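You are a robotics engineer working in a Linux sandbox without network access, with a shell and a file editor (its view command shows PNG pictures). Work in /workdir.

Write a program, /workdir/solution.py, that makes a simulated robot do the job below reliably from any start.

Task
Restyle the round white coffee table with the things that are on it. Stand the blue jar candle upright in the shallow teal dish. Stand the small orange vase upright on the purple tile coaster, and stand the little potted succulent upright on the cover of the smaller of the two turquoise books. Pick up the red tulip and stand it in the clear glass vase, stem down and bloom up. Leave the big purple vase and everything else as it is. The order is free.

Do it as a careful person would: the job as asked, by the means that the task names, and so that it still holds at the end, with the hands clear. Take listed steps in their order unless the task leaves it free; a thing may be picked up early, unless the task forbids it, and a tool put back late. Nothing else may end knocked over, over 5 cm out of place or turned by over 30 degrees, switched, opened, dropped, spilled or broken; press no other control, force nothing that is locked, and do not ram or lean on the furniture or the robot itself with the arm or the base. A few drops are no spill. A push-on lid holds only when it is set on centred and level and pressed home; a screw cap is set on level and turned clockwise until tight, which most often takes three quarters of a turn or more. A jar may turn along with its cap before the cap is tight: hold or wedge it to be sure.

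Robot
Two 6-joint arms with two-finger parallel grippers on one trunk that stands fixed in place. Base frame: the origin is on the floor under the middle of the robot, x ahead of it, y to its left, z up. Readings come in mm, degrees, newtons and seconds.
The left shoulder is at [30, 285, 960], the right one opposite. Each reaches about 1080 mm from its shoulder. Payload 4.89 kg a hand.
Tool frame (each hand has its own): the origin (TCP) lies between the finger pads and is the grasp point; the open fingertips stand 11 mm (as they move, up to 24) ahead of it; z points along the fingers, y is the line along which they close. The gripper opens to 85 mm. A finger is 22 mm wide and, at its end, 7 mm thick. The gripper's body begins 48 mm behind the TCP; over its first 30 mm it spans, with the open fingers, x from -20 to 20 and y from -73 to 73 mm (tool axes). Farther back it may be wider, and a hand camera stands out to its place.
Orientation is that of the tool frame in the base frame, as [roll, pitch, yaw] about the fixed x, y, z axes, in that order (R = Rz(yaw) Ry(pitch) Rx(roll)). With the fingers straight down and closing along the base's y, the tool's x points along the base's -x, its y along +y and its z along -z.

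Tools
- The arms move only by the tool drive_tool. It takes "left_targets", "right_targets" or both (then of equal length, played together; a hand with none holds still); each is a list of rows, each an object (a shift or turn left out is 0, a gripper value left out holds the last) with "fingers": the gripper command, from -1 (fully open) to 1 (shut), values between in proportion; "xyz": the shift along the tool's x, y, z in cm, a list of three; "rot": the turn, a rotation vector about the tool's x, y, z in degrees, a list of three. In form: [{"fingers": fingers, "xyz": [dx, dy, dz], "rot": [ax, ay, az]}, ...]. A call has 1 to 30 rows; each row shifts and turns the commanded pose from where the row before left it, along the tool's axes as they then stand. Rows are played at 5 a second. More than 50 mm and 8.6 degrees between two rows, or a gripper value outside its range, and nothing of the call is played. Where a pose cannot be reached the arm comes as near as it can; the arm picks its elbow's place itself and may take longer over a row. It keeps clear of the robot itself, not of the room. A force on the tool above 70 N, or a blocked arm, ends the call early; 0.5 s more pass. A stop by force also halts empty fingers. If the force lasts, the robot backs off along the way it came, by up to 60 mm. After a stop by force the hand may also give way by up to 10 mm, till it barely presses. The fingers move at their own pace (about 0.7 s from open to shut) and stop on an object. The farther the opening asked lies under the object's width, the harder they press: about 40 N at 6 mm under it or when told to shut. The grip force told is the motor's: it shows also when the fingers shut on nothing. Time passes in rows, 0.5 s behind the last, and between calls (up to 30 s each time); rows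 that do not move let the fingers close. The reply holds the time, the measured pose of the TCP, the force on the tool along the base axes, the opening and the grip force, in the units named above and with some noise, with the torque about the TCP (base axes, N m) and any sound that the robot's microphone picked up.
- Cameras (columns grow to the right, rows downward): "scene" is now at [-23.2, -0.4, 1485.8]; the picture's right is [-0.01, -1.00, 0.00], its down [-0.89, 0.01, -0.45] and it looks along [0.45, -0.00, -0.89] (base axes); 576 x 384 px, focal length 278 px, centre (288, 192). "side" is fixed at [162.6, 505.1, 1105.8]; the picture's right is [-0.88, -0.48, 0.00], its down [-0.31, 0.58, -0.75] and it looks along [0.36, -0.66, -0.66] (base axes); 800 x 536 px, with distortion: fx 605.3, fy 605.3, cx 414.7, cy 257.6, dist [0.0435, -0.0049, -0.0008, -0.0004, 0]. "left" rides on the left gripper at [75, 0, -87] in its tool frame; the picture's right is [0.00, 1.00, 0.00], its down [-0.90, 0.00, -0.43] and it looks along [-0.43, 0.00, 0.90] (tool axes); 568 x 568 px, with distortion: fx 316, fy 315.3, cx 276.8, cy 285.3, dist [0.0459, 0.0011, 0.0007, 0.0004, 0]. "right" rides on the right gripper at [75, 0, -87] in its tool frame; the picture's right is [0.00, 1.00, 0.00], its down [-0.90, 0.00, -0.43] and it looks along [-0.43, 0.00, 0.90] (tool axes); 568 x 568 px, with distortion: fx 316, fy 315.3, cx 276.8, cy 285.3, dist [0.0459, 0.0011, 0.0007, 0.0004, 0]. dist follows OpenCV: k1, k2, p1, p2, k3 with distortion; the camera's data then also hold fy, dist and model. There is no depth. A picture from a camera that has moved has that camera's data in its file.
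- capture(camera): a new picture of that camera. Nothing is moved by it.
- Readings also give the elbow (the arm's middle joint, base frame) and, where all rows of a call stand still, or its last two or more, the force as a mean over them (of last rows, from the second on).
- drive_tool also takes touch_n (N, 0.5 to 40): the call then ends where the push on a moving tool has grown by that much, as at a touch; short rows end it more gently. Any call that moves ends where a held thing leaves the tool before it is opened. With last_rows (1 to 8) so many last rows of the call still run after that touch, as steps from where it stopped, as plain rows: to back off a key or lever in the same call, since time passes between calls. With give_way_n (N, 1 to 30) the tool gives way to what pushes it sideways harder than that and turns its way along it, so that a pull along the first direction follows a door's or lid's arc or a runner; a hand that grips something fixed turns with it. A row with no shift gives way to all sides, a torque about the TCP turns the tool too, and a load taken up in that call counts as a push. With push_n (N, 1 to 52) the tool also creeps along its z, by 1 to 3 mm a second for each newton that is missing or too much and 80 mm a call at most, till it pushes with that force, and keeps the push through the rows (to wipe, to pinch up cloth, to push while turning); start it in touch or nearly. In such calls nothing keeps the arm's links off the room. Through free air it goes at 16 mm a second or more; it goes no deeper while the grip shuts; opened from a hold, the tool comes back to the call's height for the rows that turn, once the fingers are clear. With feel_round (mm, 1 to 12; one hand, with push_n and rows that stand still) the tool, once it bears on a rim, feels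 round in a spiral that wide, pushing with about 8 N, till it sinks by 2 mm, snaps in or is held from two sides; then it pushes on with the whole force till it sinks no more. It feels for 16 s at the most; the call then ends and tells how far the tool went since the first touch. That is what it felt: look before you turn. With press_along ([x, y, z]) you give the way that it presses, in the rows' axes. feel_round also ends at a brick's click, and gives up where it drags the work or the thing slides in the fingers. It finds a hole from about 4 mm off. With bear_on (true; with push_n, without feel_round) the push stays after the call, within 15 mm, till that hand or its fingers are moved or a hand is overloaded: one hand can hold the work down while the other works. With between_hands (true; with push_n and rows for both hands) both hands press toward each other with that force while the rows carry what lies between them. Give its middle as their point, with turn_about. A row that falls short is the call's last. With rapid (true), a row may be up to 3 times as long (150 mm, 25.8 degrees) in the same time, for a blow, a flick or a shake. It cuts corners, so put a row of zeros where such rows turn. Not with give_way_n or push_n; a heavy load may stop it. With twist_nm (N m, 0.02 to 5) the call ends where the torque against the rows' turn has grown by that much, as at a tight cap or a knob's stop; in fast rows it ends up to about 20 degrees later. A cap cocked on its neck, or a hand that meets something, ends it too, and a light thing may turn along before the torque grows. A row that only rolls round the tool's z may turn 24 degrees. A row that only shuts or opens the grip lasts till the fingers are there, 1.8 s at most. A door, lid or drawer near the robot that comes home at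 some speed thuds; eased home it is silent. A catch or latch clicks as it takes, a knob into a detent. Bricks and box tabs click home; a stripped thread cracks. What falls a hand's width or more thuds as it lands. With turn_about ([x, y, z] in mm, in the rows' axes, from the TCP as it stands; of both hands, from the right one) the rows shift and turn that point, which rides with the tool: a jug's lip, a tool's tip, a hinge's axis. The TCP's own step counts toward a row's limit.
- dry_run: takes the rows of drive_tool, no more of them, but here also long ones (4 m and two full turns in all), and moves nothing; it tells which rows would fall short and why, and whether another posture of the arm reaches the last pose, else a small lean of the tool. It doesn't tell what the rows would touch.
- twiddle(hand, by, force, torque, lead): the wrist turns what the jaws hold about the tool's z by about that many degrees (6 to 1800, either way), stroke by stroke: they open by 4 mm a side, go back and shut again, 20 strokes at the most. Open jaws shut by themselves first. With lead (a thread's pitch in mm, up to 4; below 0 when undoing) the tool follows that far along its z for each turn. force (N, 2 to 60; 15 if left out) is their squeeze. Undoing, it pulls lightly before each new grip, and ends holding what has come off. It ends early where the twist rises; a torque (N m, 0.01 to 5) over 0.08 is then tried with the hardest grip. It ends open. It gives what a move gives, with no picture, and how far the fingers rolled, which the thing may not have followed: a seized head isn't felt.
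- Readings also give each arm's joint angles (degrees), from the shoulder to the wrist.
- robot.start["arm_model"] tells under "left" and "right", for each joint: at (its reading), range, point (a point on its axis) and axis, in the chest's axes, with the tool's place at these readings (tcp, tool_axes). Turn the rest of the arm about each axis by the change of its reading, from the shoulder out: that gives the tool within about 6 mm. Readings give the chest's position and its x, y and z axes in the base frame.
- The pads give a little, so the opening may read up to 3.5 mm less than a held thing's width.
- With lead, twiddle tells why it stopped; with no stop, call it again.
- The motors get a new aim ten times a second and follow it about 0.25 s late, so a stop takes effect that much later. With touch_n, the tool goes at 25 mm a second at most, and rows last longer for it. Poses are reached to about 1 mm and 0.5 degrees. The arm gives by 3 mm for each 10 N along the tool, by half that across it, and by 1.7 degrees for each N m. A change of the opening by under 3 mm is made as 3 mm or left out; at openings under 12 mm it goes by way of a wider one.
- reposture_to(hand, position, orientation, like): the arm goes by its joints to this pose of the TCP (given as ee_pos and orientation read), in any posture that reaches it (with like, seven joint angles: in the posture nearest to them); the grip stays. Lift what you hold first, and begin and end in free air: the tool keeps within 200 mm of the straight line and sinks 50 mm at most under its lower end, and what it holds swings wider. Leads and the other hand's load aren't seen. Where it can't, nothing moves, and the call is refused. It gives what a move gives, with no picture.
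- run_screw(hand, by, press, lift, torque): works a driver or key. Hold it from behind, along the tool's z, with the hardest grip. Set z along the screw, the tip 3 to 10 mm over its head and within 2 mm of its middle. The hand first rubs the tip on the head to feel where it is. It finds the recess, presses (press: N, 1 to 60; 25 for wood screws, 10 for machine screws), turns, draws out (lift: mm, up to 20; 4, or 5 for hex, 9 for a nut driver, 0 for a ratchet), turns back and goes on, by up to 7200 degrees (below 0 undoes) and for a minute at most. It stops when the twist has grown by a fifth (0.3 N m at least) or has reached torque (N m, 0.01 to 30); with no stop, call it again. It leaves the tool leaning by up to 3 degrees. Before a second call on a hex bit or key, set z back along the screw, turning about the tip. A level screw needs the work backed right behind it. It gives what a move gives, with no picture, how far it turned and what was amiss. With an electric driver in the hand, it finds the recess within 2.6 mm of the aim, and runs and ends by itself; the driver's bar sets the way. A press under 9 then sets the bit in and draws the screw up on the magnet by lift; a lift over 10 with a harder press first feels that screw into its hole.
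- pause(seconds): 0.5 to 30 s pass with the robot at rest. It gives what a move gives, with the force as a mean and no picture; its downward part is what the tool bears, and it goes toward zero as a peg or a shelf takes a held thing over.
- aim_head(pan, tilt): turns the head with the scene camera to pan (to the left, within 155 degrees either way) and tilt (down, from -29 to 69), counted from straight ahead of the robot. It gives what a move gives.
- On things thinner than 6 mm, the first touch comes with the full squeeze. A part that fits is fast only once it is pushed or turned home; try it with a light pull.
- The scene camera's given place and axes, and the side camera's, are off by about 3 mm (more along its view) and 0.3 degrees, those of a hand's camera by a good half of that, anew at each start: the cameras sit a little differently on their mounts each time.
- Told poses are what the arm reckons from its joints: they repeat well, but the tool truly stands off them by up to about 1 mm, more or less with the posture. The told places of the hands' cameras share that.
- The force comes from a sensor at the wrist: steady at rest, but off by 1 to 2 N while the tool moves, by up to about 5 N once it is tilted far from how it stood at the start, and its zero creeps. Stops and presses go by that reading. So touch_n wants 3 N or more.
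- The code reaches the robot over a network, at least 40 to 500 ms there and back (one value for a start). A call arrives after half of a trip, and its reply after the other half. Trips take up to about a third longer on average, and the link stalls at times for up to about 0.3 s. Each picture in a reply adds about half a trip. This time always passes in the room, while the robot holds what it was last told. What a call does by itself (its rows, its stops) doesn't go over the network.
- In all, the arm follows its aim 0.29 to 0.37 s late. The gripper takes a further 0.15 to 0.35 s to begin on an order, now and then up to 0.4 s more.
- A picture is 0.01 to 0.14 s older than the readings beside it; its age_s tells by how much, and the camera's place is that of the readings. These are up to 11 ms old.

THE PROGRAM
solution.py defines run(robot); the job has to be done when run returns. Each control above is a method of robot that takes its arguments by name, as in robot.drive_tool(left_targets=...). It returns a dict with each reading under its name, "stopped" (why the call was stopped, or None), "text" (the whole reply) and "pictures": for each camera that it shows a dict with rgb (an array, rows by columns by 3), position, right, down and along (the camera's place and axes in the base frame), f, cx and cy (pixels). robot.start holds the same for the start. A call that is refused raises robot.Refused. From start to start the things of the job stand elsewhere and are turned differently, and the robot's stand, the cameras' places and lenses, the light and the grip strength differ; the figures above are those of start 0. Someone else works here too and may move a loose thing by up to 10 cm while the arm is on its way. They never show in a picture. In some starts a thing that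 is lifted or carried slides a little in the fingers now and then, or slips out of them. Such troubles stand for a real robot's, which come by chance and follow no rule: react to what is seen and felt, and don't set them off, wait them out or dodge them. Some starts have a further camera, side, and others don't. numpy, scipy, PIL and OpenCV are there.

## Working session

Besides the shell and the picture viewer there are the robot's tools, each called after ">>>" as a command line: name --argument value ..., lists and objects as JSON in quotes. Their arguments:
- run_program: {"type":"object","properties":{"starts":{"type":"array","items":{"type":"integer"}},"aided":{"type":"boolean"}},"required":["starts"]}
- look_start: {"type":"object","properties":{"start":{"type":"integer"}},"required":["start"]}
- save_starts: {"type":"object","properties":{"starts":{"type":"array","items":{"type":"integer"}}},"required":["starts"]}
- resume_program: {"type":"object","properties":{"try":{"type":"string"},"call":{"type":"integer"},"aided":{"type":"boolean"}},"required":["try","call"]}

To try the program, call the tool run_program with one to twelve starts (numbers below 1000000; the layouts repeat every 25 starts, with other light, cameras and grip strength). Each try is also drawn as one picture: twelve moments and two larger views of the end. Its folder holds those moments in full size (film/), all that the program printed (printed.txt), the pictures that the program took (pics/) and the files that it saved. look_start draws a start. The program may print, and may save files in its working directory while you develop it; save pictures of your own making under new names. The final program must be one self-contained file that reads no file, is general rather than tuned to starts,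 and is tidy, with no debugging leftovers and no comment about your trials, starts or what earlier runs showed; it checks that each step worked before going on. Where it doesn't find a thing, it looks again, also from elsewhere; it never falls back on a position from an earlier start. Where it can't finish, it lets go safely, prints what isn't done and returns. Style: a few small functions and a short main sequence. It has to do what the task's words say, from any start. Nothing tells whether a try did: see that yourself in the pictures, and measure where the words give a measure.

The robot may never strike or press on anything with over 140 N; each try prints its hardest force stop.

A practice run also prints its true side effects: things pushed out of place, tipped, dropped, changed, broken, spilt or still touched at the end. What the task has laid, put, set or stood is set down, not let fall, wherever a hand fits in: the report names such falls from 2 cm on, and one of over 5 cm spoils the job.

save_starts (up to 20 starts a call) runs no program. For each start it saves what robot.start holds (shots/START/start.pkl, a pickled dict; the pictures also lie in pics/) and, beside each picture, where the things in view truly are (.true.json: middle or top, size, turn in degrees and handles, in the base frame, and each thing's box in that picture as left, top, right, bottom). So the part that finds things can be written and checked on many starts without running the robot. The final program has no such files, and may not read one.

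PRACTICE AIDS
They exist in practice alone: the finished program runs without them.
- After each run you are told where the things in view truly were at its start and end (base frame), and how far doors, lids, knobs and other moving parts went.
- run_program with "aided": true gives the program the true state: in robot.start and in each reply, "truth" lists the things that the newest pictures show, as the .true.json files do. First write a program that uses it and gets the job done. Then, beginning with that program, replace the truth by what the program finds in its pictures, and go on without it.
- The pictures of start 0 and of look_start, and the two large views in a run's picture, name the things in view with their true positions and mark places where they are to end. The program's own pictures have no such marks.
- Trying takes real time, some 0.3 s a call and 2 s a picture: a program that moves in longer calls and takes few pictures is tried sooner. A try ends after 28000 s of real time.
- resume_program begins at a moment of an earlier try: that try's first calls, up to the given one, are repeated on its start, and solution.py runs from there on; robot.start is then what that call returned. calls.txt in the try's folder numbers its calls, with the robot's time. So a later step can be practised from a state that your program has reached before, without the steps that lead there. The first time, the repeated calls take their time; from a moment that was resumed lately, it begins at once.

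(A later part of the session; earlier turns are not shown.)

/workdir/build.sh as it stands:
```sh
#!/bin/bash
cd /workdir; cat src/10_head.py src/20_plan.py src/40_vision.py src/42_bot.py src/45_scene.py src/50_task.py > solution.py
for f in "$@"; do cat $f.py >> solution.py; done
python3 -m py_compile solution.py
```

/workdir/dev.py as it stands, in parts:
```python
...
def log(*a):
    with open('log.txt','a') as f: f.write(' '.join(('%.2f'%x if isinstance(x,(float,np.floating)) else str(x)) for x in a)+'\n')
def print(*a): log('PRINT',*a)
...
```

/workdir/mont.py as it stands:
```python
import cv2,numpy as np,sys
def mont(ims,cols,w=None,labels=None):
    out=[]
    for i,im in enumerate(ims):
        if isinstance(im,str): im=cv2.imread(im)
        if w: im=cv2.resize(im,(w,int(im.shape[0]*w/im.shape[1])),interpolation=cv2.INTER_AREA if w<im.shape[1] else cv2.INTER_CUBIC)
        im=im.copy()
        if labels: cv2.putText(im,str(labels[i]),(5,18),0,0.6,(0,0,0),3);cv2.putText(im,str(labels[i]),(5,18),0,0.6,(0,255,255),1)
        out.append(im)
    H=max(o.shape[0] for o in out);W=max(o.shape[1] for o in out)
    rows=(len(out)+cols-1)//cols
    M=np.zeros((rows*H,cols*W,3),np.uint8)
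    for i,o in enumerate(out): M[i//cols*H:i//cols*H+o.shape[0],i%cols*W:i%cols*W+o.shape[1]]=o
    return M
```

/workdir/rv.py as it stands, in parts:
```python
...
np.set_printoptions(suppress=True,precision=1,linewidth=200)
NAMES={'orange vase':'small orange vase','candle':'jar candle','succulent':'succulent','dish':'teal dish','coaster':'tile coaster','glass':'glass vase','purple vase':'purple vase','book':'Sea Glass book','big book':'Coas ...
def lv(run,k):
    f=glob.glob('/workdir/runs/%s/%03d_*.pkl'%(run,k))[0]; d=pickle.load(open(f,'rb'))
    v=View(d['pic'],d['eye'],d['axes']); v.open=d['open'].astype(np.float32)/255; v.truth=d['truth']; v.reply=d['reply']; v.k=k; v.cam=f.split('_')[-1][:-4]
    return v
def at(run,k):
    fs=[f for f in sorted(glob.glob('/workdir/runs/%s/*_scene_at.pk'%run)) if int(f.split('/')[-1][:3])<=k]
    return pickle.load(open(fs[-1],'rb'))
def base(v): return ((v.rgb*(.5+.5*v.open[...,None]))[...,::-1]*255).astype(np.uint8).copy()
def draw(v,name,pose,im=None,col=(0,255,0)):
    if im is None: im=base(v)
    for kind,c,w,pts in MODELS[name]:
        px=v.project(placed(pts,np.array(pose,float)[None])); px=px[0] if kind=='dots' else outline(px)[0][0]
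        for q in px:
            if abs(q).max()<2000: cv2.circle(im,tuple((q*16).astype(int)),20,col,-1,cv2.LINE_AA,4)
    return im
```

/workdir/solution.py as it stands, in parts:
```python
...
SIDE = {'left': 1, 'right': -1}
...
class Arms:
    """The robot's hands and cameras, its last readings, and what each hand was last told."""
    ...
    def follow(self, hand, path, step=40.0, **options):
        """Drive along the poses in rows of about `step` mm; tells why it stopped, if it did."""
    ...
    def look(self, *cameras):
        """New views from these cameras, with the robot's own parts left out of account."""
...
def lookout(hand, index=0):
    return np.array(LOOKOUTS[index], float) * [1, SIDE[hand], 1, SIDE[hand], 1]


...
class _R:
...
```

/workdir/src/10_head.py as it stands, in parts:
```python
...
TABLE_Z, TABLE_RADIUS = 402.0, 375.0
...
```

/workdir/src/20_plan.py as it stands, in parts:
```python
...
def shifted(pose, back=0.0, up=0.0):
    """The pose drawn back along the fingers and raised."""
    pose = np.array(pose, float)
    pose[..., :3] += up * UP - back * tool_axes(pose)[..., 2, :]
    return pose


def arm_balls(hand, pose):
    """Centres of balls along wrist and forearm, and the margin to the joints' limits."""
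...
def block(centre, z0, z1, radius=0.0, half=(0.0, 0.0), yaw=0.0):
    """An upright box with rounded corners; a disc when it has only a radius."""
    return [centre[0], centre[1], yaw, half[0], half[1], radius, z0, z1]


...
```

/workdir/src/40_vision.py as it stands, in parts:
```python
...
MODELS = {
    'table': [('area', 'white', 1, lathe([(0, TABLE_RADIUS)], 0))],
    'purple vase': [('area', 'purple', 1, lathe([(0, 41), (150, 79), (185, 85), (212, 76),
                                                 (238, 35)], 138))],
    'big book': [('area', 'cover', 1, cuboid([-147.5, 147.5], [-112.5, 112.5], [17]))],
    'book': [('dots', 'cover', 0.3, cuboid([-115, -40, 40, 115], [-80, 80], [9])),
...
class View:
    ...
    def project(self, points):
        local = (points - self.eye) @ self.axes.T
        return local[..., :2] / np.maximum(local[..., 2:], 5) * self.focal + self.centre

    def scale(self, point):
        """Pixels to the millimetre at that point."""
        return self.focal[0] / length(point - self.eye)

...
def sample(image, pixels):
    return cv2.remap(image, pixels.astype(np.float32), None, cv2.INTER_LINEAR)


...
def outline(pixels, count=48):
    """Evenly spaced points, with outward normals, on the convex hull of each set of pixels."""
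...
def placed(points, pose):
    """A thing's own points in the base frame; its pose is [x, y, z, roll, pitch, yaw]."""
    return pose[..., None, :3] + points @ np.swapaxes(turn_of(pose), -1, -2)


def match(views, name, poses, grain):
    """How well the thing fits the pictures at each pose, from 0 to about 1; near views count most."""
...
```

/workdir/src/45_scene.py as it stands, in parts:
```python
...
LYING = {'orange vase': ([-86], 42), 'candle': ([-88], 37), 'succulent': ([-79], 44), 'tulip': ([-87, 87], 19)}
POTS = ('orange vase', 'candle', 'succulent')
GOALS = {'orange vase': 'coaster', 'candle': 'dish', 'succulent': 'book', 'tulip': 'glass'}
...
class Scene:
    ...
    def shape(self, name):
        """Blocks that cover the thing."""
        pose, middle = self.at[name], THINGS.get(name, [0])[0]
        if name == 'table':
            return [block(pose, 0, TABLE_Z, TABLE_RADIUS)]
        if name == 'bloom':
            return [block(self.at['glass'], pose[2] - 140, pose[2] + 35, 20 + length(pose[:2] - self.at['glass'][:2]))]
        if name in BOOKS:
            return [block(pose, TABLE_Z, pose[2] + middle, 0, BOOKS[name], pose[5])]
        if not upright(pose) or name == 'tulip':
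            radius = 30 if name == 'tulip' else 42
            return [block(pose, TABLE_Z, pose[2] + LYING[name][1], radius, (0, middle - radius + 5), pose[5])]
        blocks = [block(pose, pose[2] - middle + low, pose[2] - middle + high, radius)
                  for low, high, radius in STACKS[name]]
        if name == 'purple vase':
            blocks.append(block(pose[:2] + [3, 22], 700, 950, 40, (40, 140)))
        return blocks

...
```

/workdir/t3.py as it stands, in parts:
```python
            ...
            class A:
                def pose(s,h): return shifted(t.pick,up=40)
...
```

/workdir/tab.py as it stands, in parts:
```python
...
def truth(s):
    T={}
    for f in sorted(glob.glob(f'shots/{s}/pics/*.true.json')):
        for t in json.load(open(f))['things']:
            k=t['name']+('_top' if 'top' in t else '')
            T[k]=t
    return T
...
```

View /workdir/v/a.png

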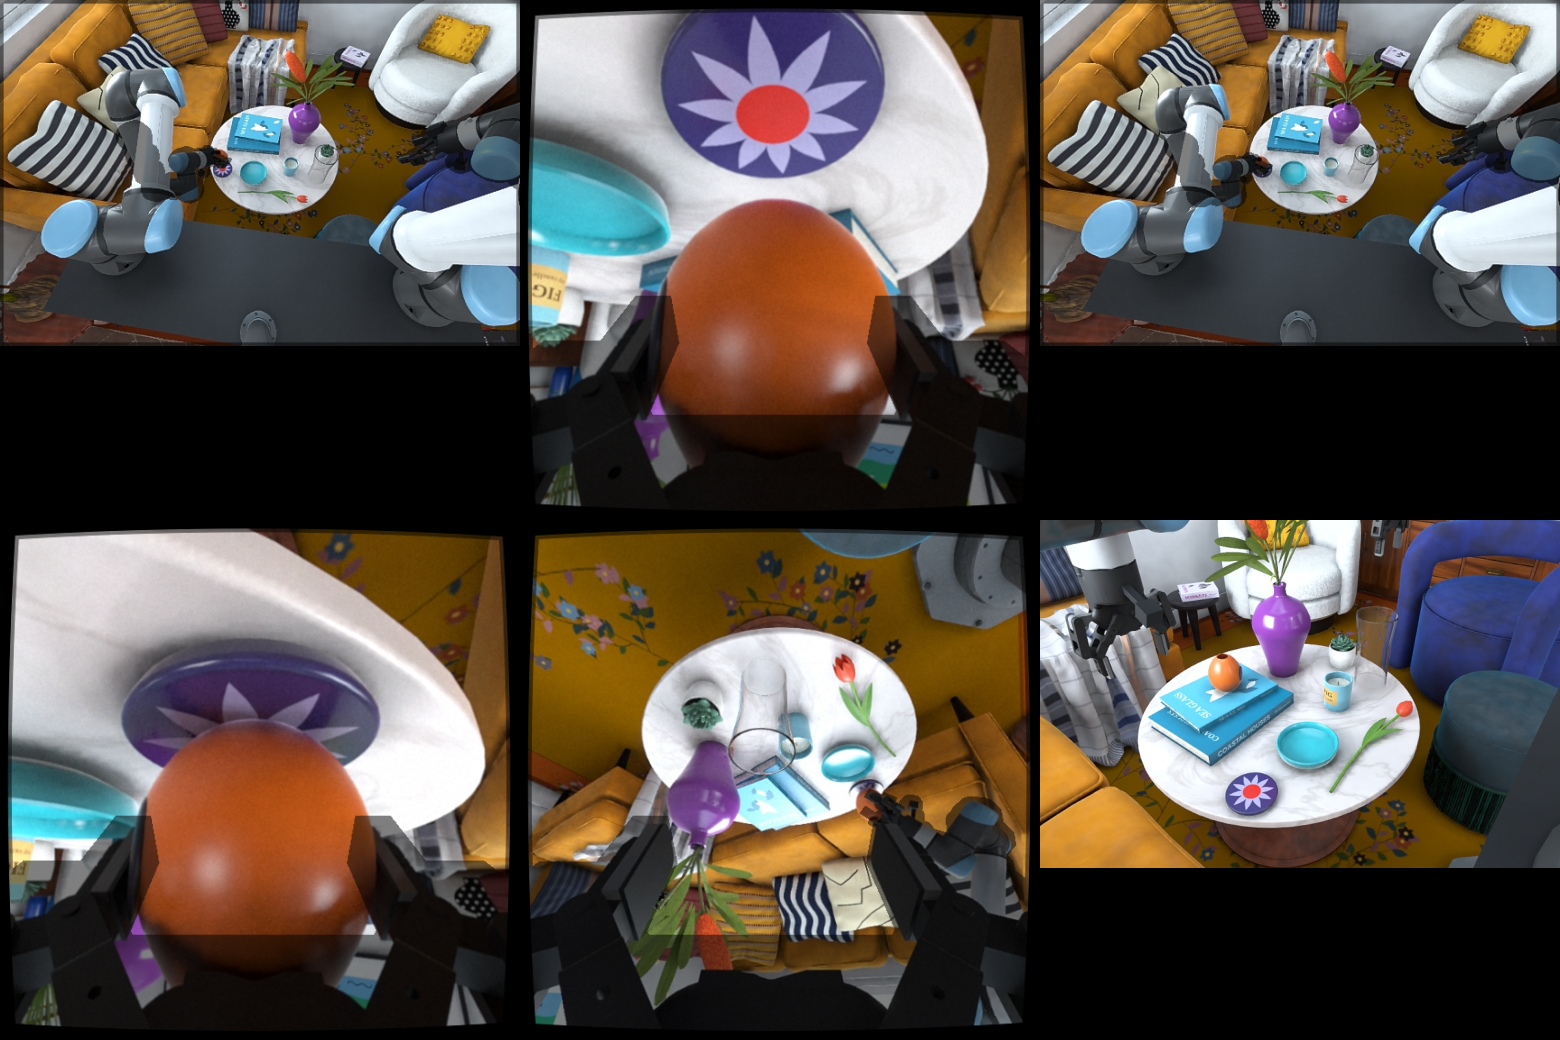

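```bash
cd /workdir && cat > a.py <<'E'
from rv import *
run='011_start5'; A=at(run,19); print(A['table'],A['purple vase'])
pts,_=arm_balls('left',np.array([575,291.4,462.5,-30,45.2])); print(pts)
pts2,_=arm_balls('left',shifted(np.array([575,291.4,462.5,-30,45.2]),20)); print(pts2)
ims=[]
for k in (17,19,18):
    v=lv(run,k); im=cv2.resize((v.rgb[...,::-1]*255).astype(np.uint8),None,fx=2,fy=2,interpolation=cv2.INTER_CUBIC)
    for x in range(0,im.shape[1],100): cv2.putText(im,str(x//2),(x,12),0,.4,(0,255,0),1); cv2.line(im,(x,14),(x,20),(0,255,0))
    for y in range(0,im.shape[0],100): cv2.putText(im,str(y//2),(0,y+4),0,.4,(0,255,0),1)
    ims.append(im)
cv2.imwrite('v/a.png',ims[0]); cv2.imwrite('v/b.png',ims[1]); cv2.imwrite('v/c.png',ims[2])
E
python3 a.py
```

```text
[739.6  32.6 402.    0.    0.    0. ] [ 854.2 -109.5  540.     0.     0.     0. ]
[[426.3 377.3 633. ]
 [347.6 356.7 574.8]
 [331.9 352.6 563.1]
 [330.7 421.5 574.8]
 [313.7 486.3 574.8]
 [345.1 494.5 646.2]
 [376.4 502.7 717.6]
 [407.7 510.9 789. ]]
[[414.  384.4 647.1]
 [335.2 361.2 590.1]
 [319.4 356.6 578.6]
 [316.3 425.5 590.1]
 [297.4 489.8 590.1]
 [331.4 499.7 660. ]
 [365.4 509.7 730. ]
 [399.4 519.7 799.9]]
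```

View /workdir/v/a.png

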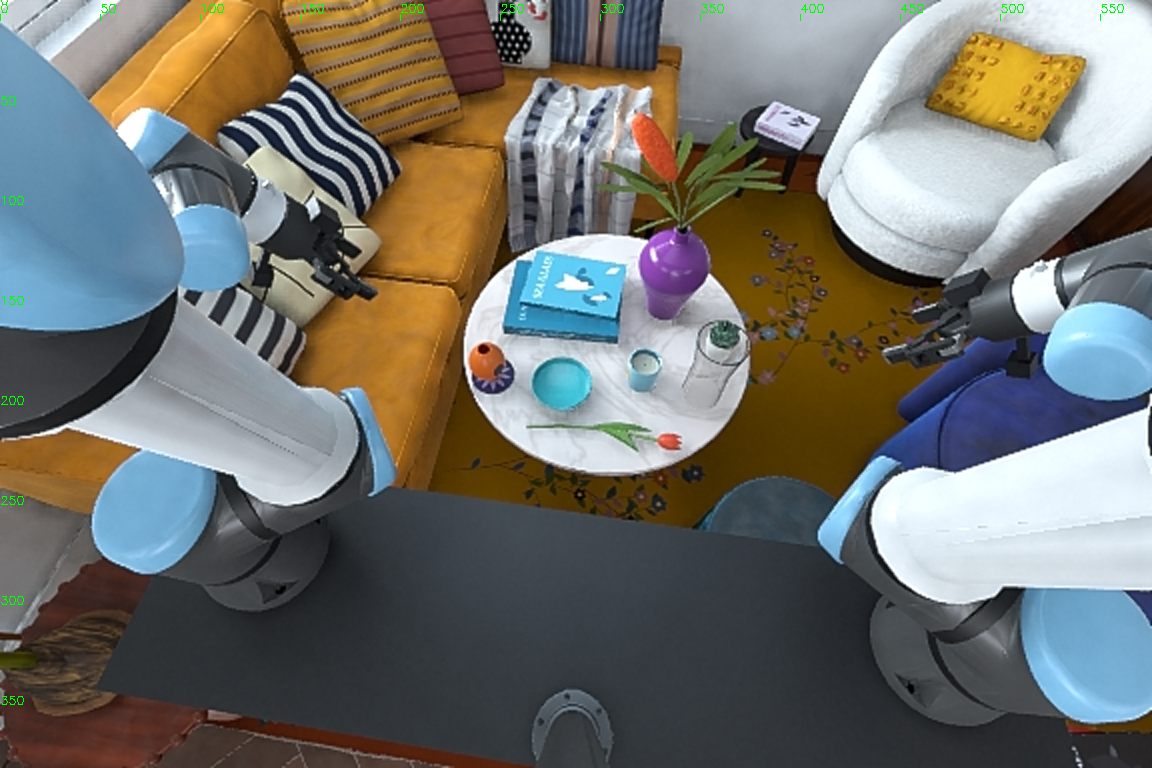

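```bash
cd /workdir && ./build.sh dev && cat >> solution.py <<'E'
def run(robot):
    arms=Arms(_R(robot))
    for hand in SIDE: arms.follow(hand,[lookout(hand)])
    for hand in SIDE:
        s=SIDE[hand]
        for p in [(450,560,1050),(520,560,1050),(450,640,1050),(520,640,1050),(590,600,1050),(720,600,1050),(790,600,1050)]:
            arms.follow(hand,[np.array([p[0],p[1]*s,p[2],0,25.5])]); arms.look(hand)
        arms.follow(hand,[lookout(hand)])
E
```

```text
(no output)
```

>>> run_program --starts '[5]' --aided true

```text
start 5: the program ran to its end; ended at 43 s after 32 calls; force stops 0; side effects: none; picture: runs/012_start5/film.png
truly, at the start (base frame, mm): jar candle middle [615.0, -70.0, 444.0], turned 142.0 degrees; teal dish middle [565.0, 120.0, 418.0], turned -90.0 degrees; small orange vase middle [850.0, 110.0, 502.0], turned -90.0 degrees; tile coaster middle [573.0, 291.0, 408.0], turned 86.0 degrees; succulent middle [730.0, -255.0, 454.0], turned -90.0 degrees; Sea Glass book middle [855.0, 130.0, 445.0], turned -94.0 degrees; red tulip middle [456.0, 5.0, 421.0], turned -90.0 degrees; glass vase top [600.0, -215.0, 414.0], turned -90.0 degrees; glass vase middle [600.0, -215.0, 512.0], turned -90.0 degrees; flowering branch middle [853.0, -89.0, 676.0], turned -90.0 degrees; purple vase middle [850.0, -111.0, 540.0], turned -90.0 degrees; Coastal Houses book middle [820.0, 150.0, 419.0], turned -88.0 degrees
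truly, at the end (base frame, mm): jar candle middle [615.0, -70.0, 444.0], turned 142.0 degrees; teal dish middle [565.0, 120.0, 418.0], turned -90.0 degrees; small orange vase middle [850.0, 110.0, 502.0], turned -90.0 degrees; tile coaster middle [573.0, 291.0, 408.0], turned 86.0 degrees; succulent middle [730.0, -255.0, 454.0], turned -90.0 degrees; Sea Glass book middle [855.0, 130.0, 445.0], turned -94.0 degrees; red tulip middle [456.0, 5.0, 421.0], turned -90.0 degrees
```

```bash
cd /workdir && cat > hm.py <<'E'
from rv import *
run='012_start5'
V=[lv(run,k) for k in range(1,15)]
out=[];hs=[]
st=5
for side,views in ((1,V[:7]),(-1,V[7:])):
    xs=np.arange(1200,-100,-st); ys=np.arange(1100,200,-st) if side>0 else np.arange(-200,-1100,-st)
    X,Y=np.meshgrid(xs,ys,indexing='ij'); best=np.full(X.shape,9.); H=np.zeros(X.shape); C=np.zeros(X.shape+(3,))
    G=[]
    for v in views:
        g=cv2.GaussianBlur(v.rgb,(0,0),.8); G.append(g/g.mean())
    for z in range(0,900,10):
        P=np.stack([X,Y,np.full(X.shape,z)],-1); S=[];W=[];R=[]
        for v,g in zip(views,G):
            px=v.project(P); s=sample(np.log(g+.05),px); S.append(s-cv2.blur(s,(15,15))); W.append(cv2.erode(sample(v.open,px),np.ones((15,15)))>.9); R.append(sample(v.rgb,px))
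        S=np.array(S);W=np.array(W)[...,None]; n=W.sum(0)+1e-6; m=(S*W).sum(0)/n
        var=(((S-m)**2*W).sum(0)/np.maximum(n-1,.01)).sum(-1); en=((S**2*W).sum(0)/n).sum(-1)
        c=cv2.blur(var,(9,9))/(cv2.blur(en,(9,9))+1e-4)+5*(n[...,0]<1.5)+.3/np.maximum(n[...,0],1)
        b=c<best; best[b]=c[b]; H[b]=z; C[b]=((np.array(R)*W).sum(0)/n)[b]
    H=cv2.medianBlur((H/10).astype(np.uint8),7)*10.
    im=cv2.resize((C[...,::-1]*255).astype(np.uint8),None,fx=4,fy=4)
    for i in range(0,len(xs),12):
        for j in range(0,len(ys),12):
            if best[i,j]<.6: cv2.putText(im,'%d'%(H[i,j]/10),(4*j-8,4*i+4),0,.45,(255,255,255),2);cv2.putText(im,'%d'%(H[i,j]/10),(4*j-8,4*i+4),0,.45,(0,0,0),1)
    for i in range(0,len(xs),20): cv2.putText(im,'x%d'%xs[i],(0,4*i+4),0,.4,(0,255,0),1)
    for j in range(0,len(ys),20): cv2.putText(im,'y%d'%ys[j],(4*j-15,im.shape[0]-5),0,.4,(0,255,0),1)
    out.append(im)
cv2.imwrite('v/a.png',np.hstack(out))
E
python3 hm.py
```

```text
(no output)
```

View /workdir/v/a.png

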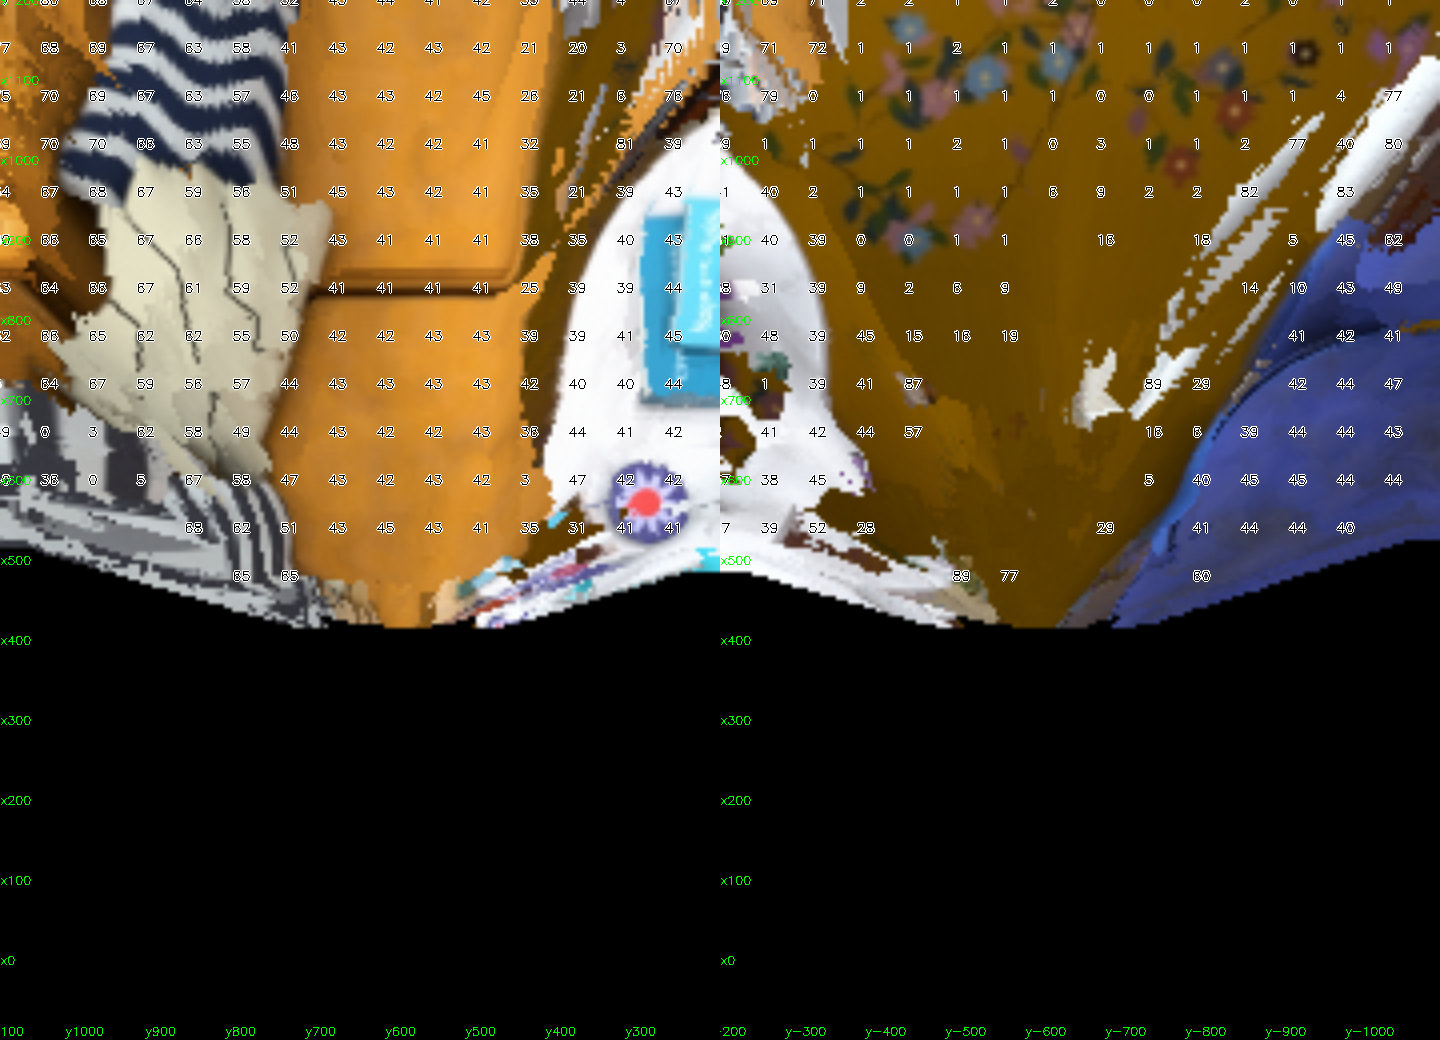

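```bash
cd /workdir && ./build.sh dev && cat >> solution.py <<'E'
def run(robot):
    arms=Arms(_R(robot))
    for hand in SIDE: arms.follow(hand,[lookout(hand)])
    for hand in SIDE:
        s=SIDE[hand]
        for p in [(450,500,950),(500,500,950),(450,570,950),(500,570,950),(450,640,950),(500,640,950),(450,720,950)]:
            arms.follow(hand,[np.array([p[0],p[1]*s,p[2],0,-28])]); arms.look(hand)
        arms.follow(hand,[lookout(hand)])
E
sed -i 's/012_start5/013_start5/; s/np.arange(1200,-100,-st)/np.arange(900,-100,-st)/' hm.py
```

```text
(no output)
```

>>> run_program --starts '[5]' --aided true

```text
start 5: the program ran to its end; ended at 39 s after 32 calls; force stops 0; side effects: none; picture: runs/013_start5/film.png
truly, at the start (base frame, mm): jar candle middle [615.0, -70.0, 444.0], turned 142.0 degrees; teal dish middle [565.0, 120.0, 418.0], turned -90.0 degrees; small orange vase middle [850.0, 110.0, 502.0], turned -90.0 degrees; tile coaster middle [573.0, 291.0, 408.0], turned 86.0 degrees; succulent middle [730.0, -255.0, 454.0], turned -90.0 degrees; Sea Glass book middle [855.0, 130.0, 445.0], turned -94.0 degrees; red tulip middle [456.0, 5.0, 421.0], turned -90.0 degrees; glass vase top [600.0, -215.0, 414.0], turned -90.0 degrees; glass vase middle [600.0, -215.0, 512.0], turned -90.0 degrees; flowering branch middle [853.0, -89.0, 676.0], turned -90.0 degrees; purple vase middle [850.0, -111.0, 540.0], turned -90.0 degrees; Coastal Houses book middle [820.0, 150.0, 419.0], turned -88.0 degrees
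truly, at the end (base frame, mm): jar candle middle [615.0, -70.0, 444.0], turned 142.0 degrees; teal dish middle [565.0, 120.0, 418.0], turned -90.0 degrees; small orange vase middle [850.0, 110.0, 502.0], turned -90.0 degrees; tile coaster middle [573.0, 291.0, 408.0], turned 86.0 degrees; succulent middle [730.0, -255.0, 454.0], turned -90.0 degrees; Sea Glass book middle [855.0, 130.0, 445.0], turned -94.0 degrees; red tulip middle [456.0, 5.0, 421.0], turned -90.0 degrees
```

```bash
cd /workdir && python3 hm.py && python3 - <<'E'
from rv import *
a=cv2.imread('v/a.png'); b=mont([base(lv('013_start5',k)) for k in (1,5,12)],3,480)
cv2.imwrite('v/a.png',np.vstack([a,b]))
E
```

```text
(no output)
```

View /workdir/v/a.png

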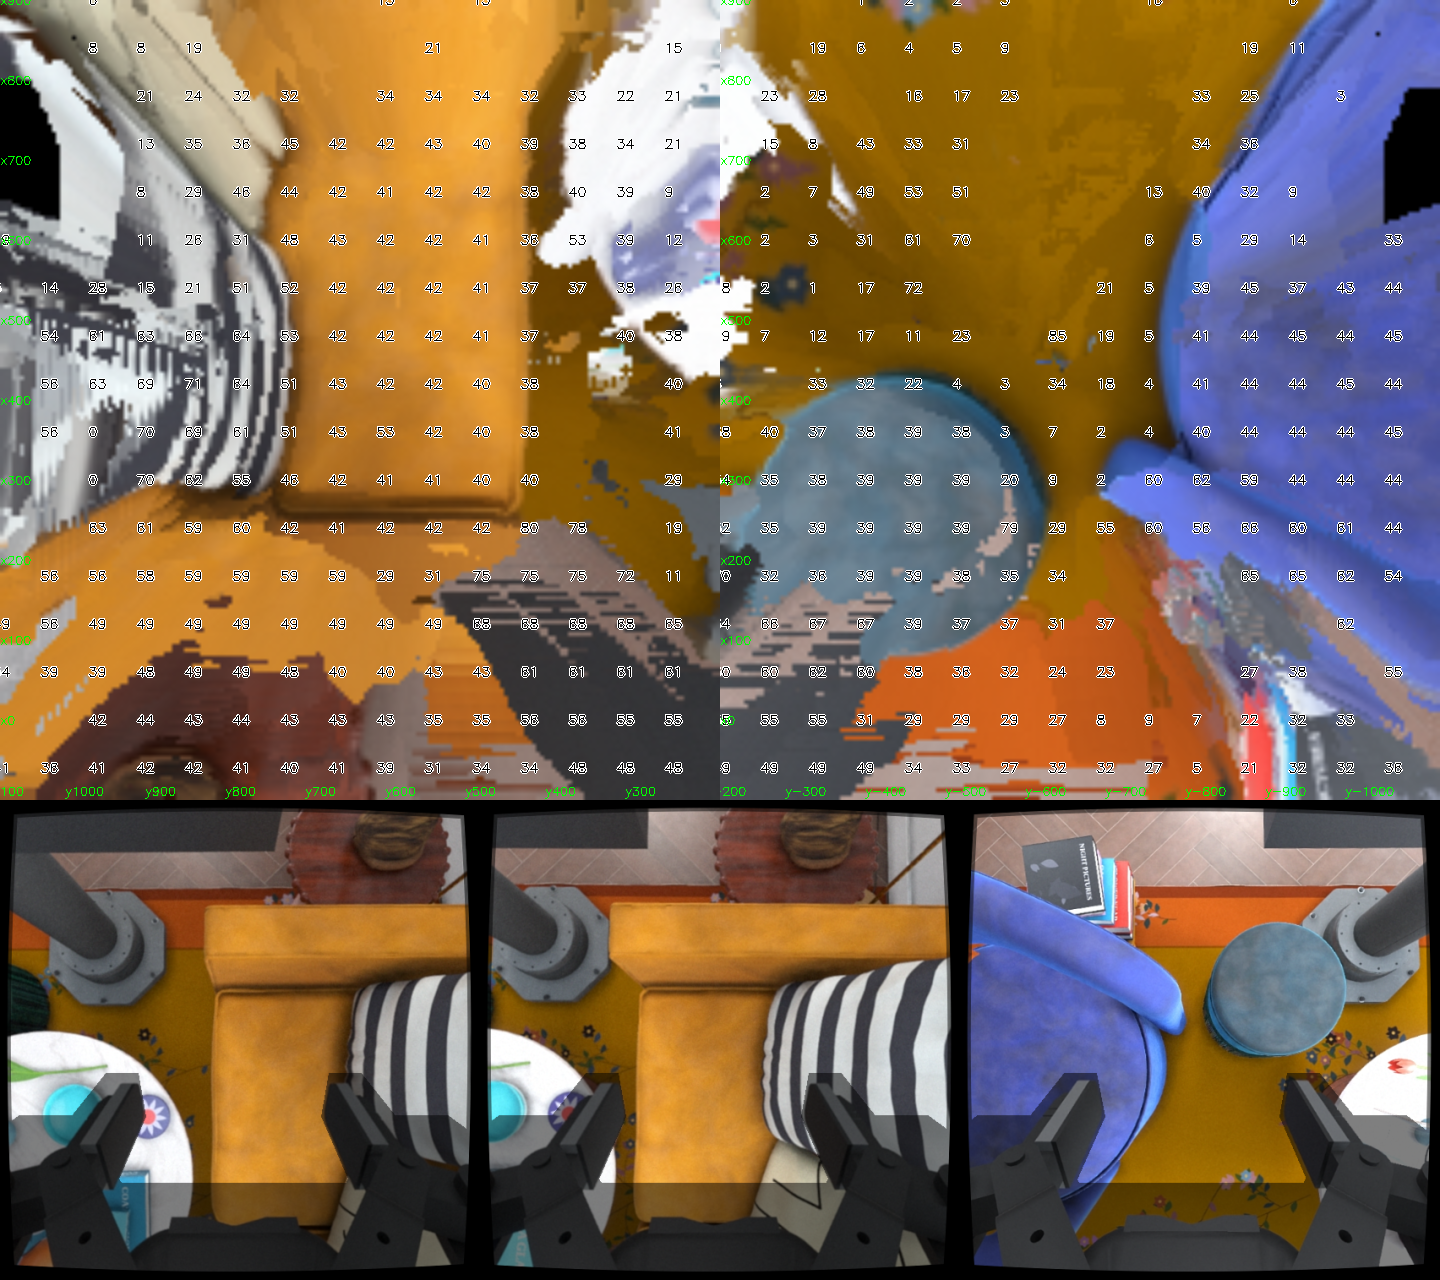

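```bash
cd /workdir && python3 - <<'E'
p='src/45_scene.py'; s=open(p).read()
s=s.replace("""POTS = (""","""# The sofa and the chair, from the table's middle: (x, y, half length, half width, height).
FURNITURE = [(400, 900, 1000, 495, 430), (-545, 900, 85, 505, 620), (400, 1100, 900, 440, 720),
             (-300, -1100, 400, 400, 680)]
POTS = (""")
s=s.replace("""            return [block(pose, 0, TABLE_Z, TABLE_RADIUS)]
""","""            return [block(pose, 0, TABLE_Z, TABLE_RADIUS)] + [block(pose[:2] + (x, y), 0, top, half=half)
                                                              for x, y, *half, top in FURNITURE]
""")
open(p,'w').write(s)
E
cat > a.py <<'E'
from rv import *
import re
def fitof(run,k):
    for l in open('runs/%s/log.txt'%run):
        m=re.match(r'    (?:fit|hold) (.*?) \[%d[,\]].*?\[(.*?)\]'%k,l)
        if m: yield m[1],np.array(m[2].split(),float)
ims=[]
for run,k in [('011_start1',58),('011_start1',73),('011_start5',54),('011_start5',80),('011_start7',89),('011_start16',74)]:
    v=lv(run,k); im=base(v)
    for n,p in fitof(run,k): im=draw(v,n,p,im,(0,0,255)); print(run,k,p,at(run,k)['tulip'],v.truth['red tulip']['centre'],match([v],n,np.array([p,at(run,k)['tulip']]),.7)*100)
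    im=draw(v,'tulip',at(run,k)['tulip'],im,(255,255,0)); ims.append(im)
cv2.imwrite('v/a.png',mont(ims,3,500))
E
python3 a.py
```

```text
011_start1 58 [505.9  69.  421.   87.    0.  187.5] [514.4 -63.8 421.  -87.    0.  179.9] [518.0, -60.0, 421.0] [47.1 49. ]
011_start1 73 [504.9  73.9 421.   87.    0.  188.1] [513.8 -65.1 421.  -87.    0.  179.7] [518.0, -60.0, 421.0] [47.1 46.2]
011_start5 54 [477.3  85.5 421.  -87.    0.    1.3] [455.1   2.8 421.  -87.    0.  180.2] [456.0, 5.0, 421.0] [50.4 52.1]
011_start5 80 [449.   88.7 421.  -87.    0.    9.1] [438.    0.5 421.  -87.    0.  187.9] [439.0, 5.0, 421.0] [50.5 50.5]
011_start16 74 [534.5  -8.9 421.  -87.    0.  180.9] [536.5 -16.8 421.  -87.    0.  179. ] [538.0, -10.0, 421.0] [53.8 41.7]
```

View /workdir/v/a.png

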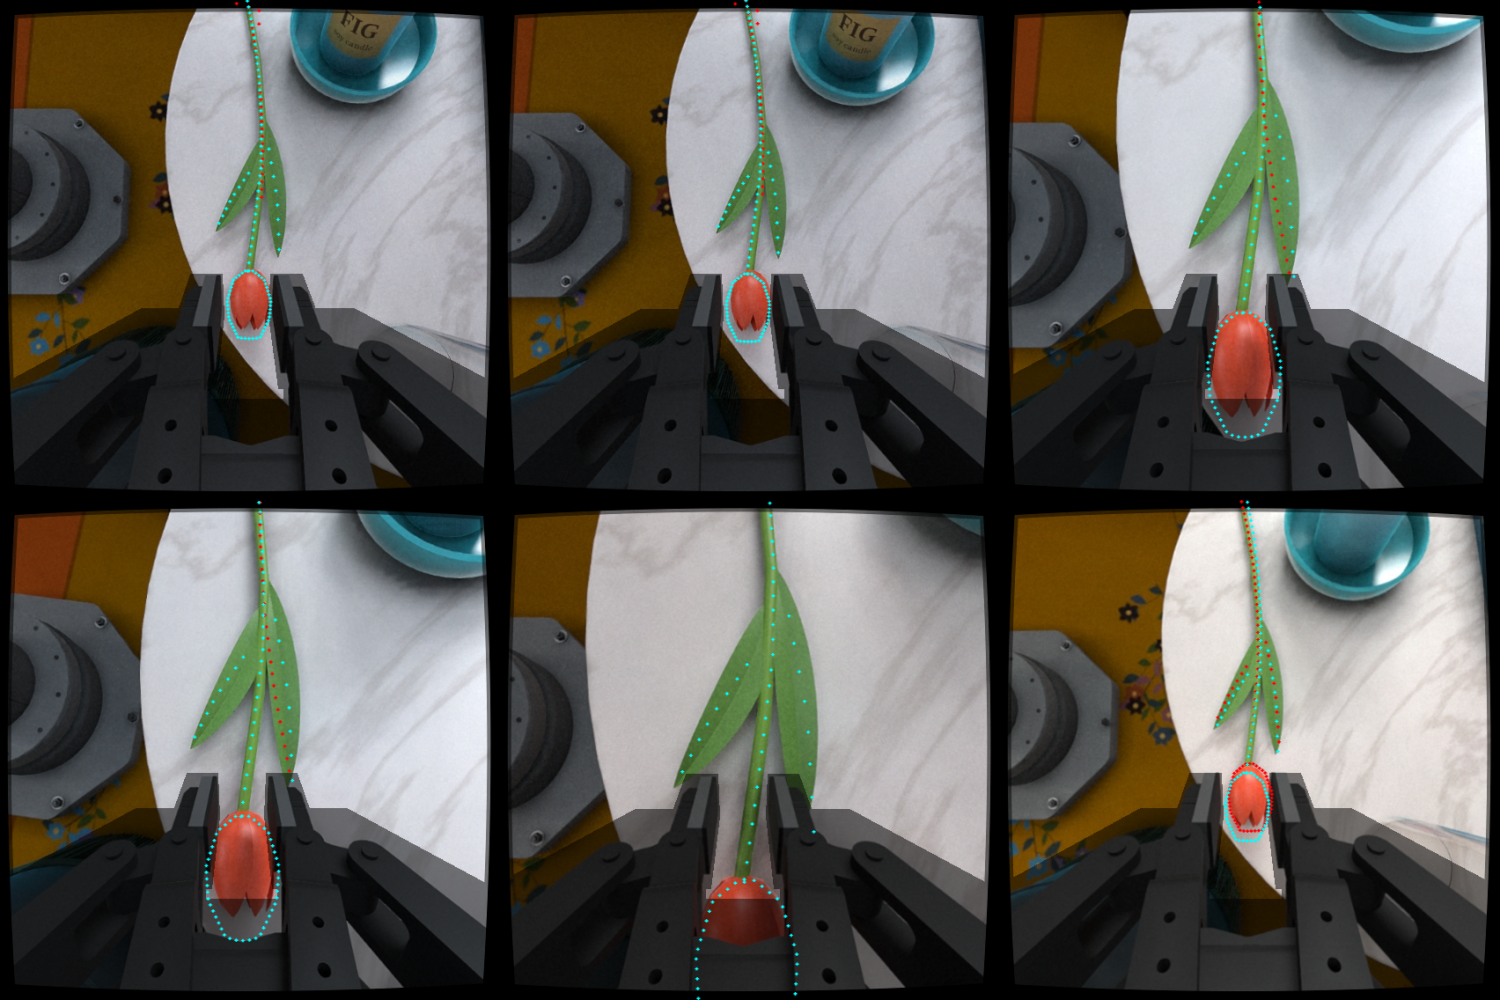

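```bash
cd /workdir && cat >> rv.py <<'E'
import re
def fitof(run,k):
    for l in open('/workdir/runs/%s/log.txt'%run):
        m=re.match(r'    (?:fit|hold) (.*?) \[([\d, ]+)\].*?\[(.*?)\]',l)
        if m and k in eval('[%s]'%m[2]): yield m[1],np.array(m[3].split(),float)
def crop(v,im,p,mm=230):
    c=v.project(np.array(p[:3],float)); r=int(mm*v.scale(np.array(p[:3],float))); return cv2.getRectSubPix(im,(2*r,2*r),tuple(map(float,c)))
def draw2(v,name,pose,im,col,z=1):
    for kind,c,w,pts in MODELS[name]:
        px=v.project(placed(pts,np.array(pose,float)[None])); px=px[0] if kind=='dots' else outline(px)[0][0]
        for q in px[::2]:
            if abs(q).max()<2000: cv2.circle(im,tuple((((q+.5)*z-.5)*16).astype(int)),24,col,-1,cv2.LINE_AA,4)
def show(run,k,held,mm=230,fits=None):
    v=lv(run,k); F=fits or list(fitof(run,k)); p=F[0][1]; z=1 if v.cam==held else max(1,round(210/(mm*v.scale(p[:3]))))
    im=cv2.resize(base(v),None,fx=z,fy=z,interpolation=cv2.INTER_CUBIC)
    for (n,q),col in zip(F,[(255,0,255),(255,255,0),(0,255,0)]*9): draw2(v,n,q,im,col,z)
    if v.cam!=held:
        r=int(mm*z*v.scale(p[:3])); im=cv2.getRectSubPix(im,(2*r,2*r),tuple(map(float,np.clip(v.project(p[:3])*z,0,568*z))))
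    return im
E
cat > a.py <<'E'
from rv import *
ims=[show('011_start5',k,'right') for k in (68,69,70,71,72,73)]+[show('011_start7',k,'right') for k in (96,97,98,99,100,101)]
cv2.imwrite('v/a.png',mont([ims[i] for i in (0,1,2,6,7,8,3,4,5,9,10,11)],6,330))
E
python3 a.py; grep -A12 "hold tulip \[68" runs/011_start5/log.txt | cut -c1-150 | head -9; grep "hold tulip" runs/011_start7/log.txt | cut -c1-150
```

```text
    hold tulip [68, 69, 70] slid 25.56 [ 625.  -233.6  585.5   23.8   13.1  132.7] 0.49 err [ 16.  -27.6  -6.5] tilt 88 BIG
    fit glass [68, 69, 70] [ 600.6 -216.8  512.     0.     0.     0. ] 0.22 err [ 0.6 -1.8  0. ] tilt 0 r125
  #142 257.90 r [ 623.9 -197.   945.2  -90.4   56. ] F [1.2, -0.8, -0.4] w 6.70 
  #143 260.50 r [ 607.9 -227.9  955.5  -89.9    0.4] F [-0.2, -0.1, -0.9] w 6.70 
    hold tulip [71, 72, 73] slid 27.41 [ 618.7 -183.   850.4   -9.8  -19.   131.3] 0.51 err [ 24.7 -32.  -42.6] tilt 35 BIG
    fit glass [71, 72, 73] [ 600.8 -213.1  512.     0.     0.     0. ] 0.13 err [0.8 1.9 0. ] tilt 0 r125
PRINT tulip: the glass is not to be seen
  #147 268.40 r [452.5 -94.1 482.4 -90.2 -32. ] F [-0.3, 0.7, -0.5] w 6.70 
    hold tulip [74] slid 69.82 [475.2  -3.2 348.9 -13.7 -46.2 112.5] 0.58 err [  36.2   -8.2 -120.1] tilt 12 BIG
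    hold tulip [90, 91, 92] slid 17.70 [ 445.6  -14.8  454.7  -89.   -12.2 -171.3] 0.50 err [-1.4 -3.8 -6.3] tilt 7
    hold tulip [93, 94, 95] slid 2.86 [ 628.2 -135.8  852.2  -25.8  -13.2  170.1] 0.52 err [-0.8 -9.8  0.2] tilt 60 BIG
    hold tulip [96, 97, 98] slid 27.38 [ 627.2 -211.2  594.2   24.4    1.7  166.8] 0.47 err [  5.2 -34.2   1.2] tilt 88 BIG
    hold tulip [99, 100, 101] slid 15.38 [ 628.9 -142.6  870.2  -14.8    3.3  178. ] 0.50 err [ 12.9 -33.6 -20.8] tilt 34 BIG
    hold tulip [102] slid 45.69 [448.5 -22.1 392.3 -39.3  -9.5 179.4] 0.58 err [  0.5 -12.1 -79.7] tilt 7 BIG
    hold tulip [110, 111, 112] slid 16.16 [ 430.9  -17.4  455.4  -87.5   -8.7 -163.5] 0.49 err [-1.1 -3.4 -5.6] tilt 7
    hold tulip [113, 114, 115] slid 48.62 [ 631.7 -167.6  824.7    3.2   -2.8 -174.3] 0.53 err [ 13.7 -42.6 -29.3] tilt 59 BIG
    hold tulip [116, 117, 118] slid 28.38 [ 608.3 -153.9  861.9  -12.    -7.4 -175. ] 0.48 err [  9.3 -47.9 -55.1] tilt 26 BIG
    hold tulip [119] slid 13.94 [ 431.3  -24.8  392.   -40.2   -8.1 -170.2] 0.58 err [  2.3 -10.8 -80. ] tilt 8 BIG
    hold tulip [127, 128, 129] slid 18.62 [ 412.4  -19.3  452.6  -89.4   -2.3 -152.8] 0.48 err [-2.6  0.7 -7.4] tilt 7
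    hold tulip [130, 131, 132] slid 10.05 [ 614.3 -137.9  856.3  -28.7   -7.8 -154.8] 0.49 err [  3.3 -11.9   2.3] tilt 61 BIG
    hold tulip [133, 134, 135] slid 3.15 [ 627.  -177.6  598.1    1.8   -8.2 -161.2] 0.47 err [ 3.  -7.6  5.1] tilt 89 BIG
```

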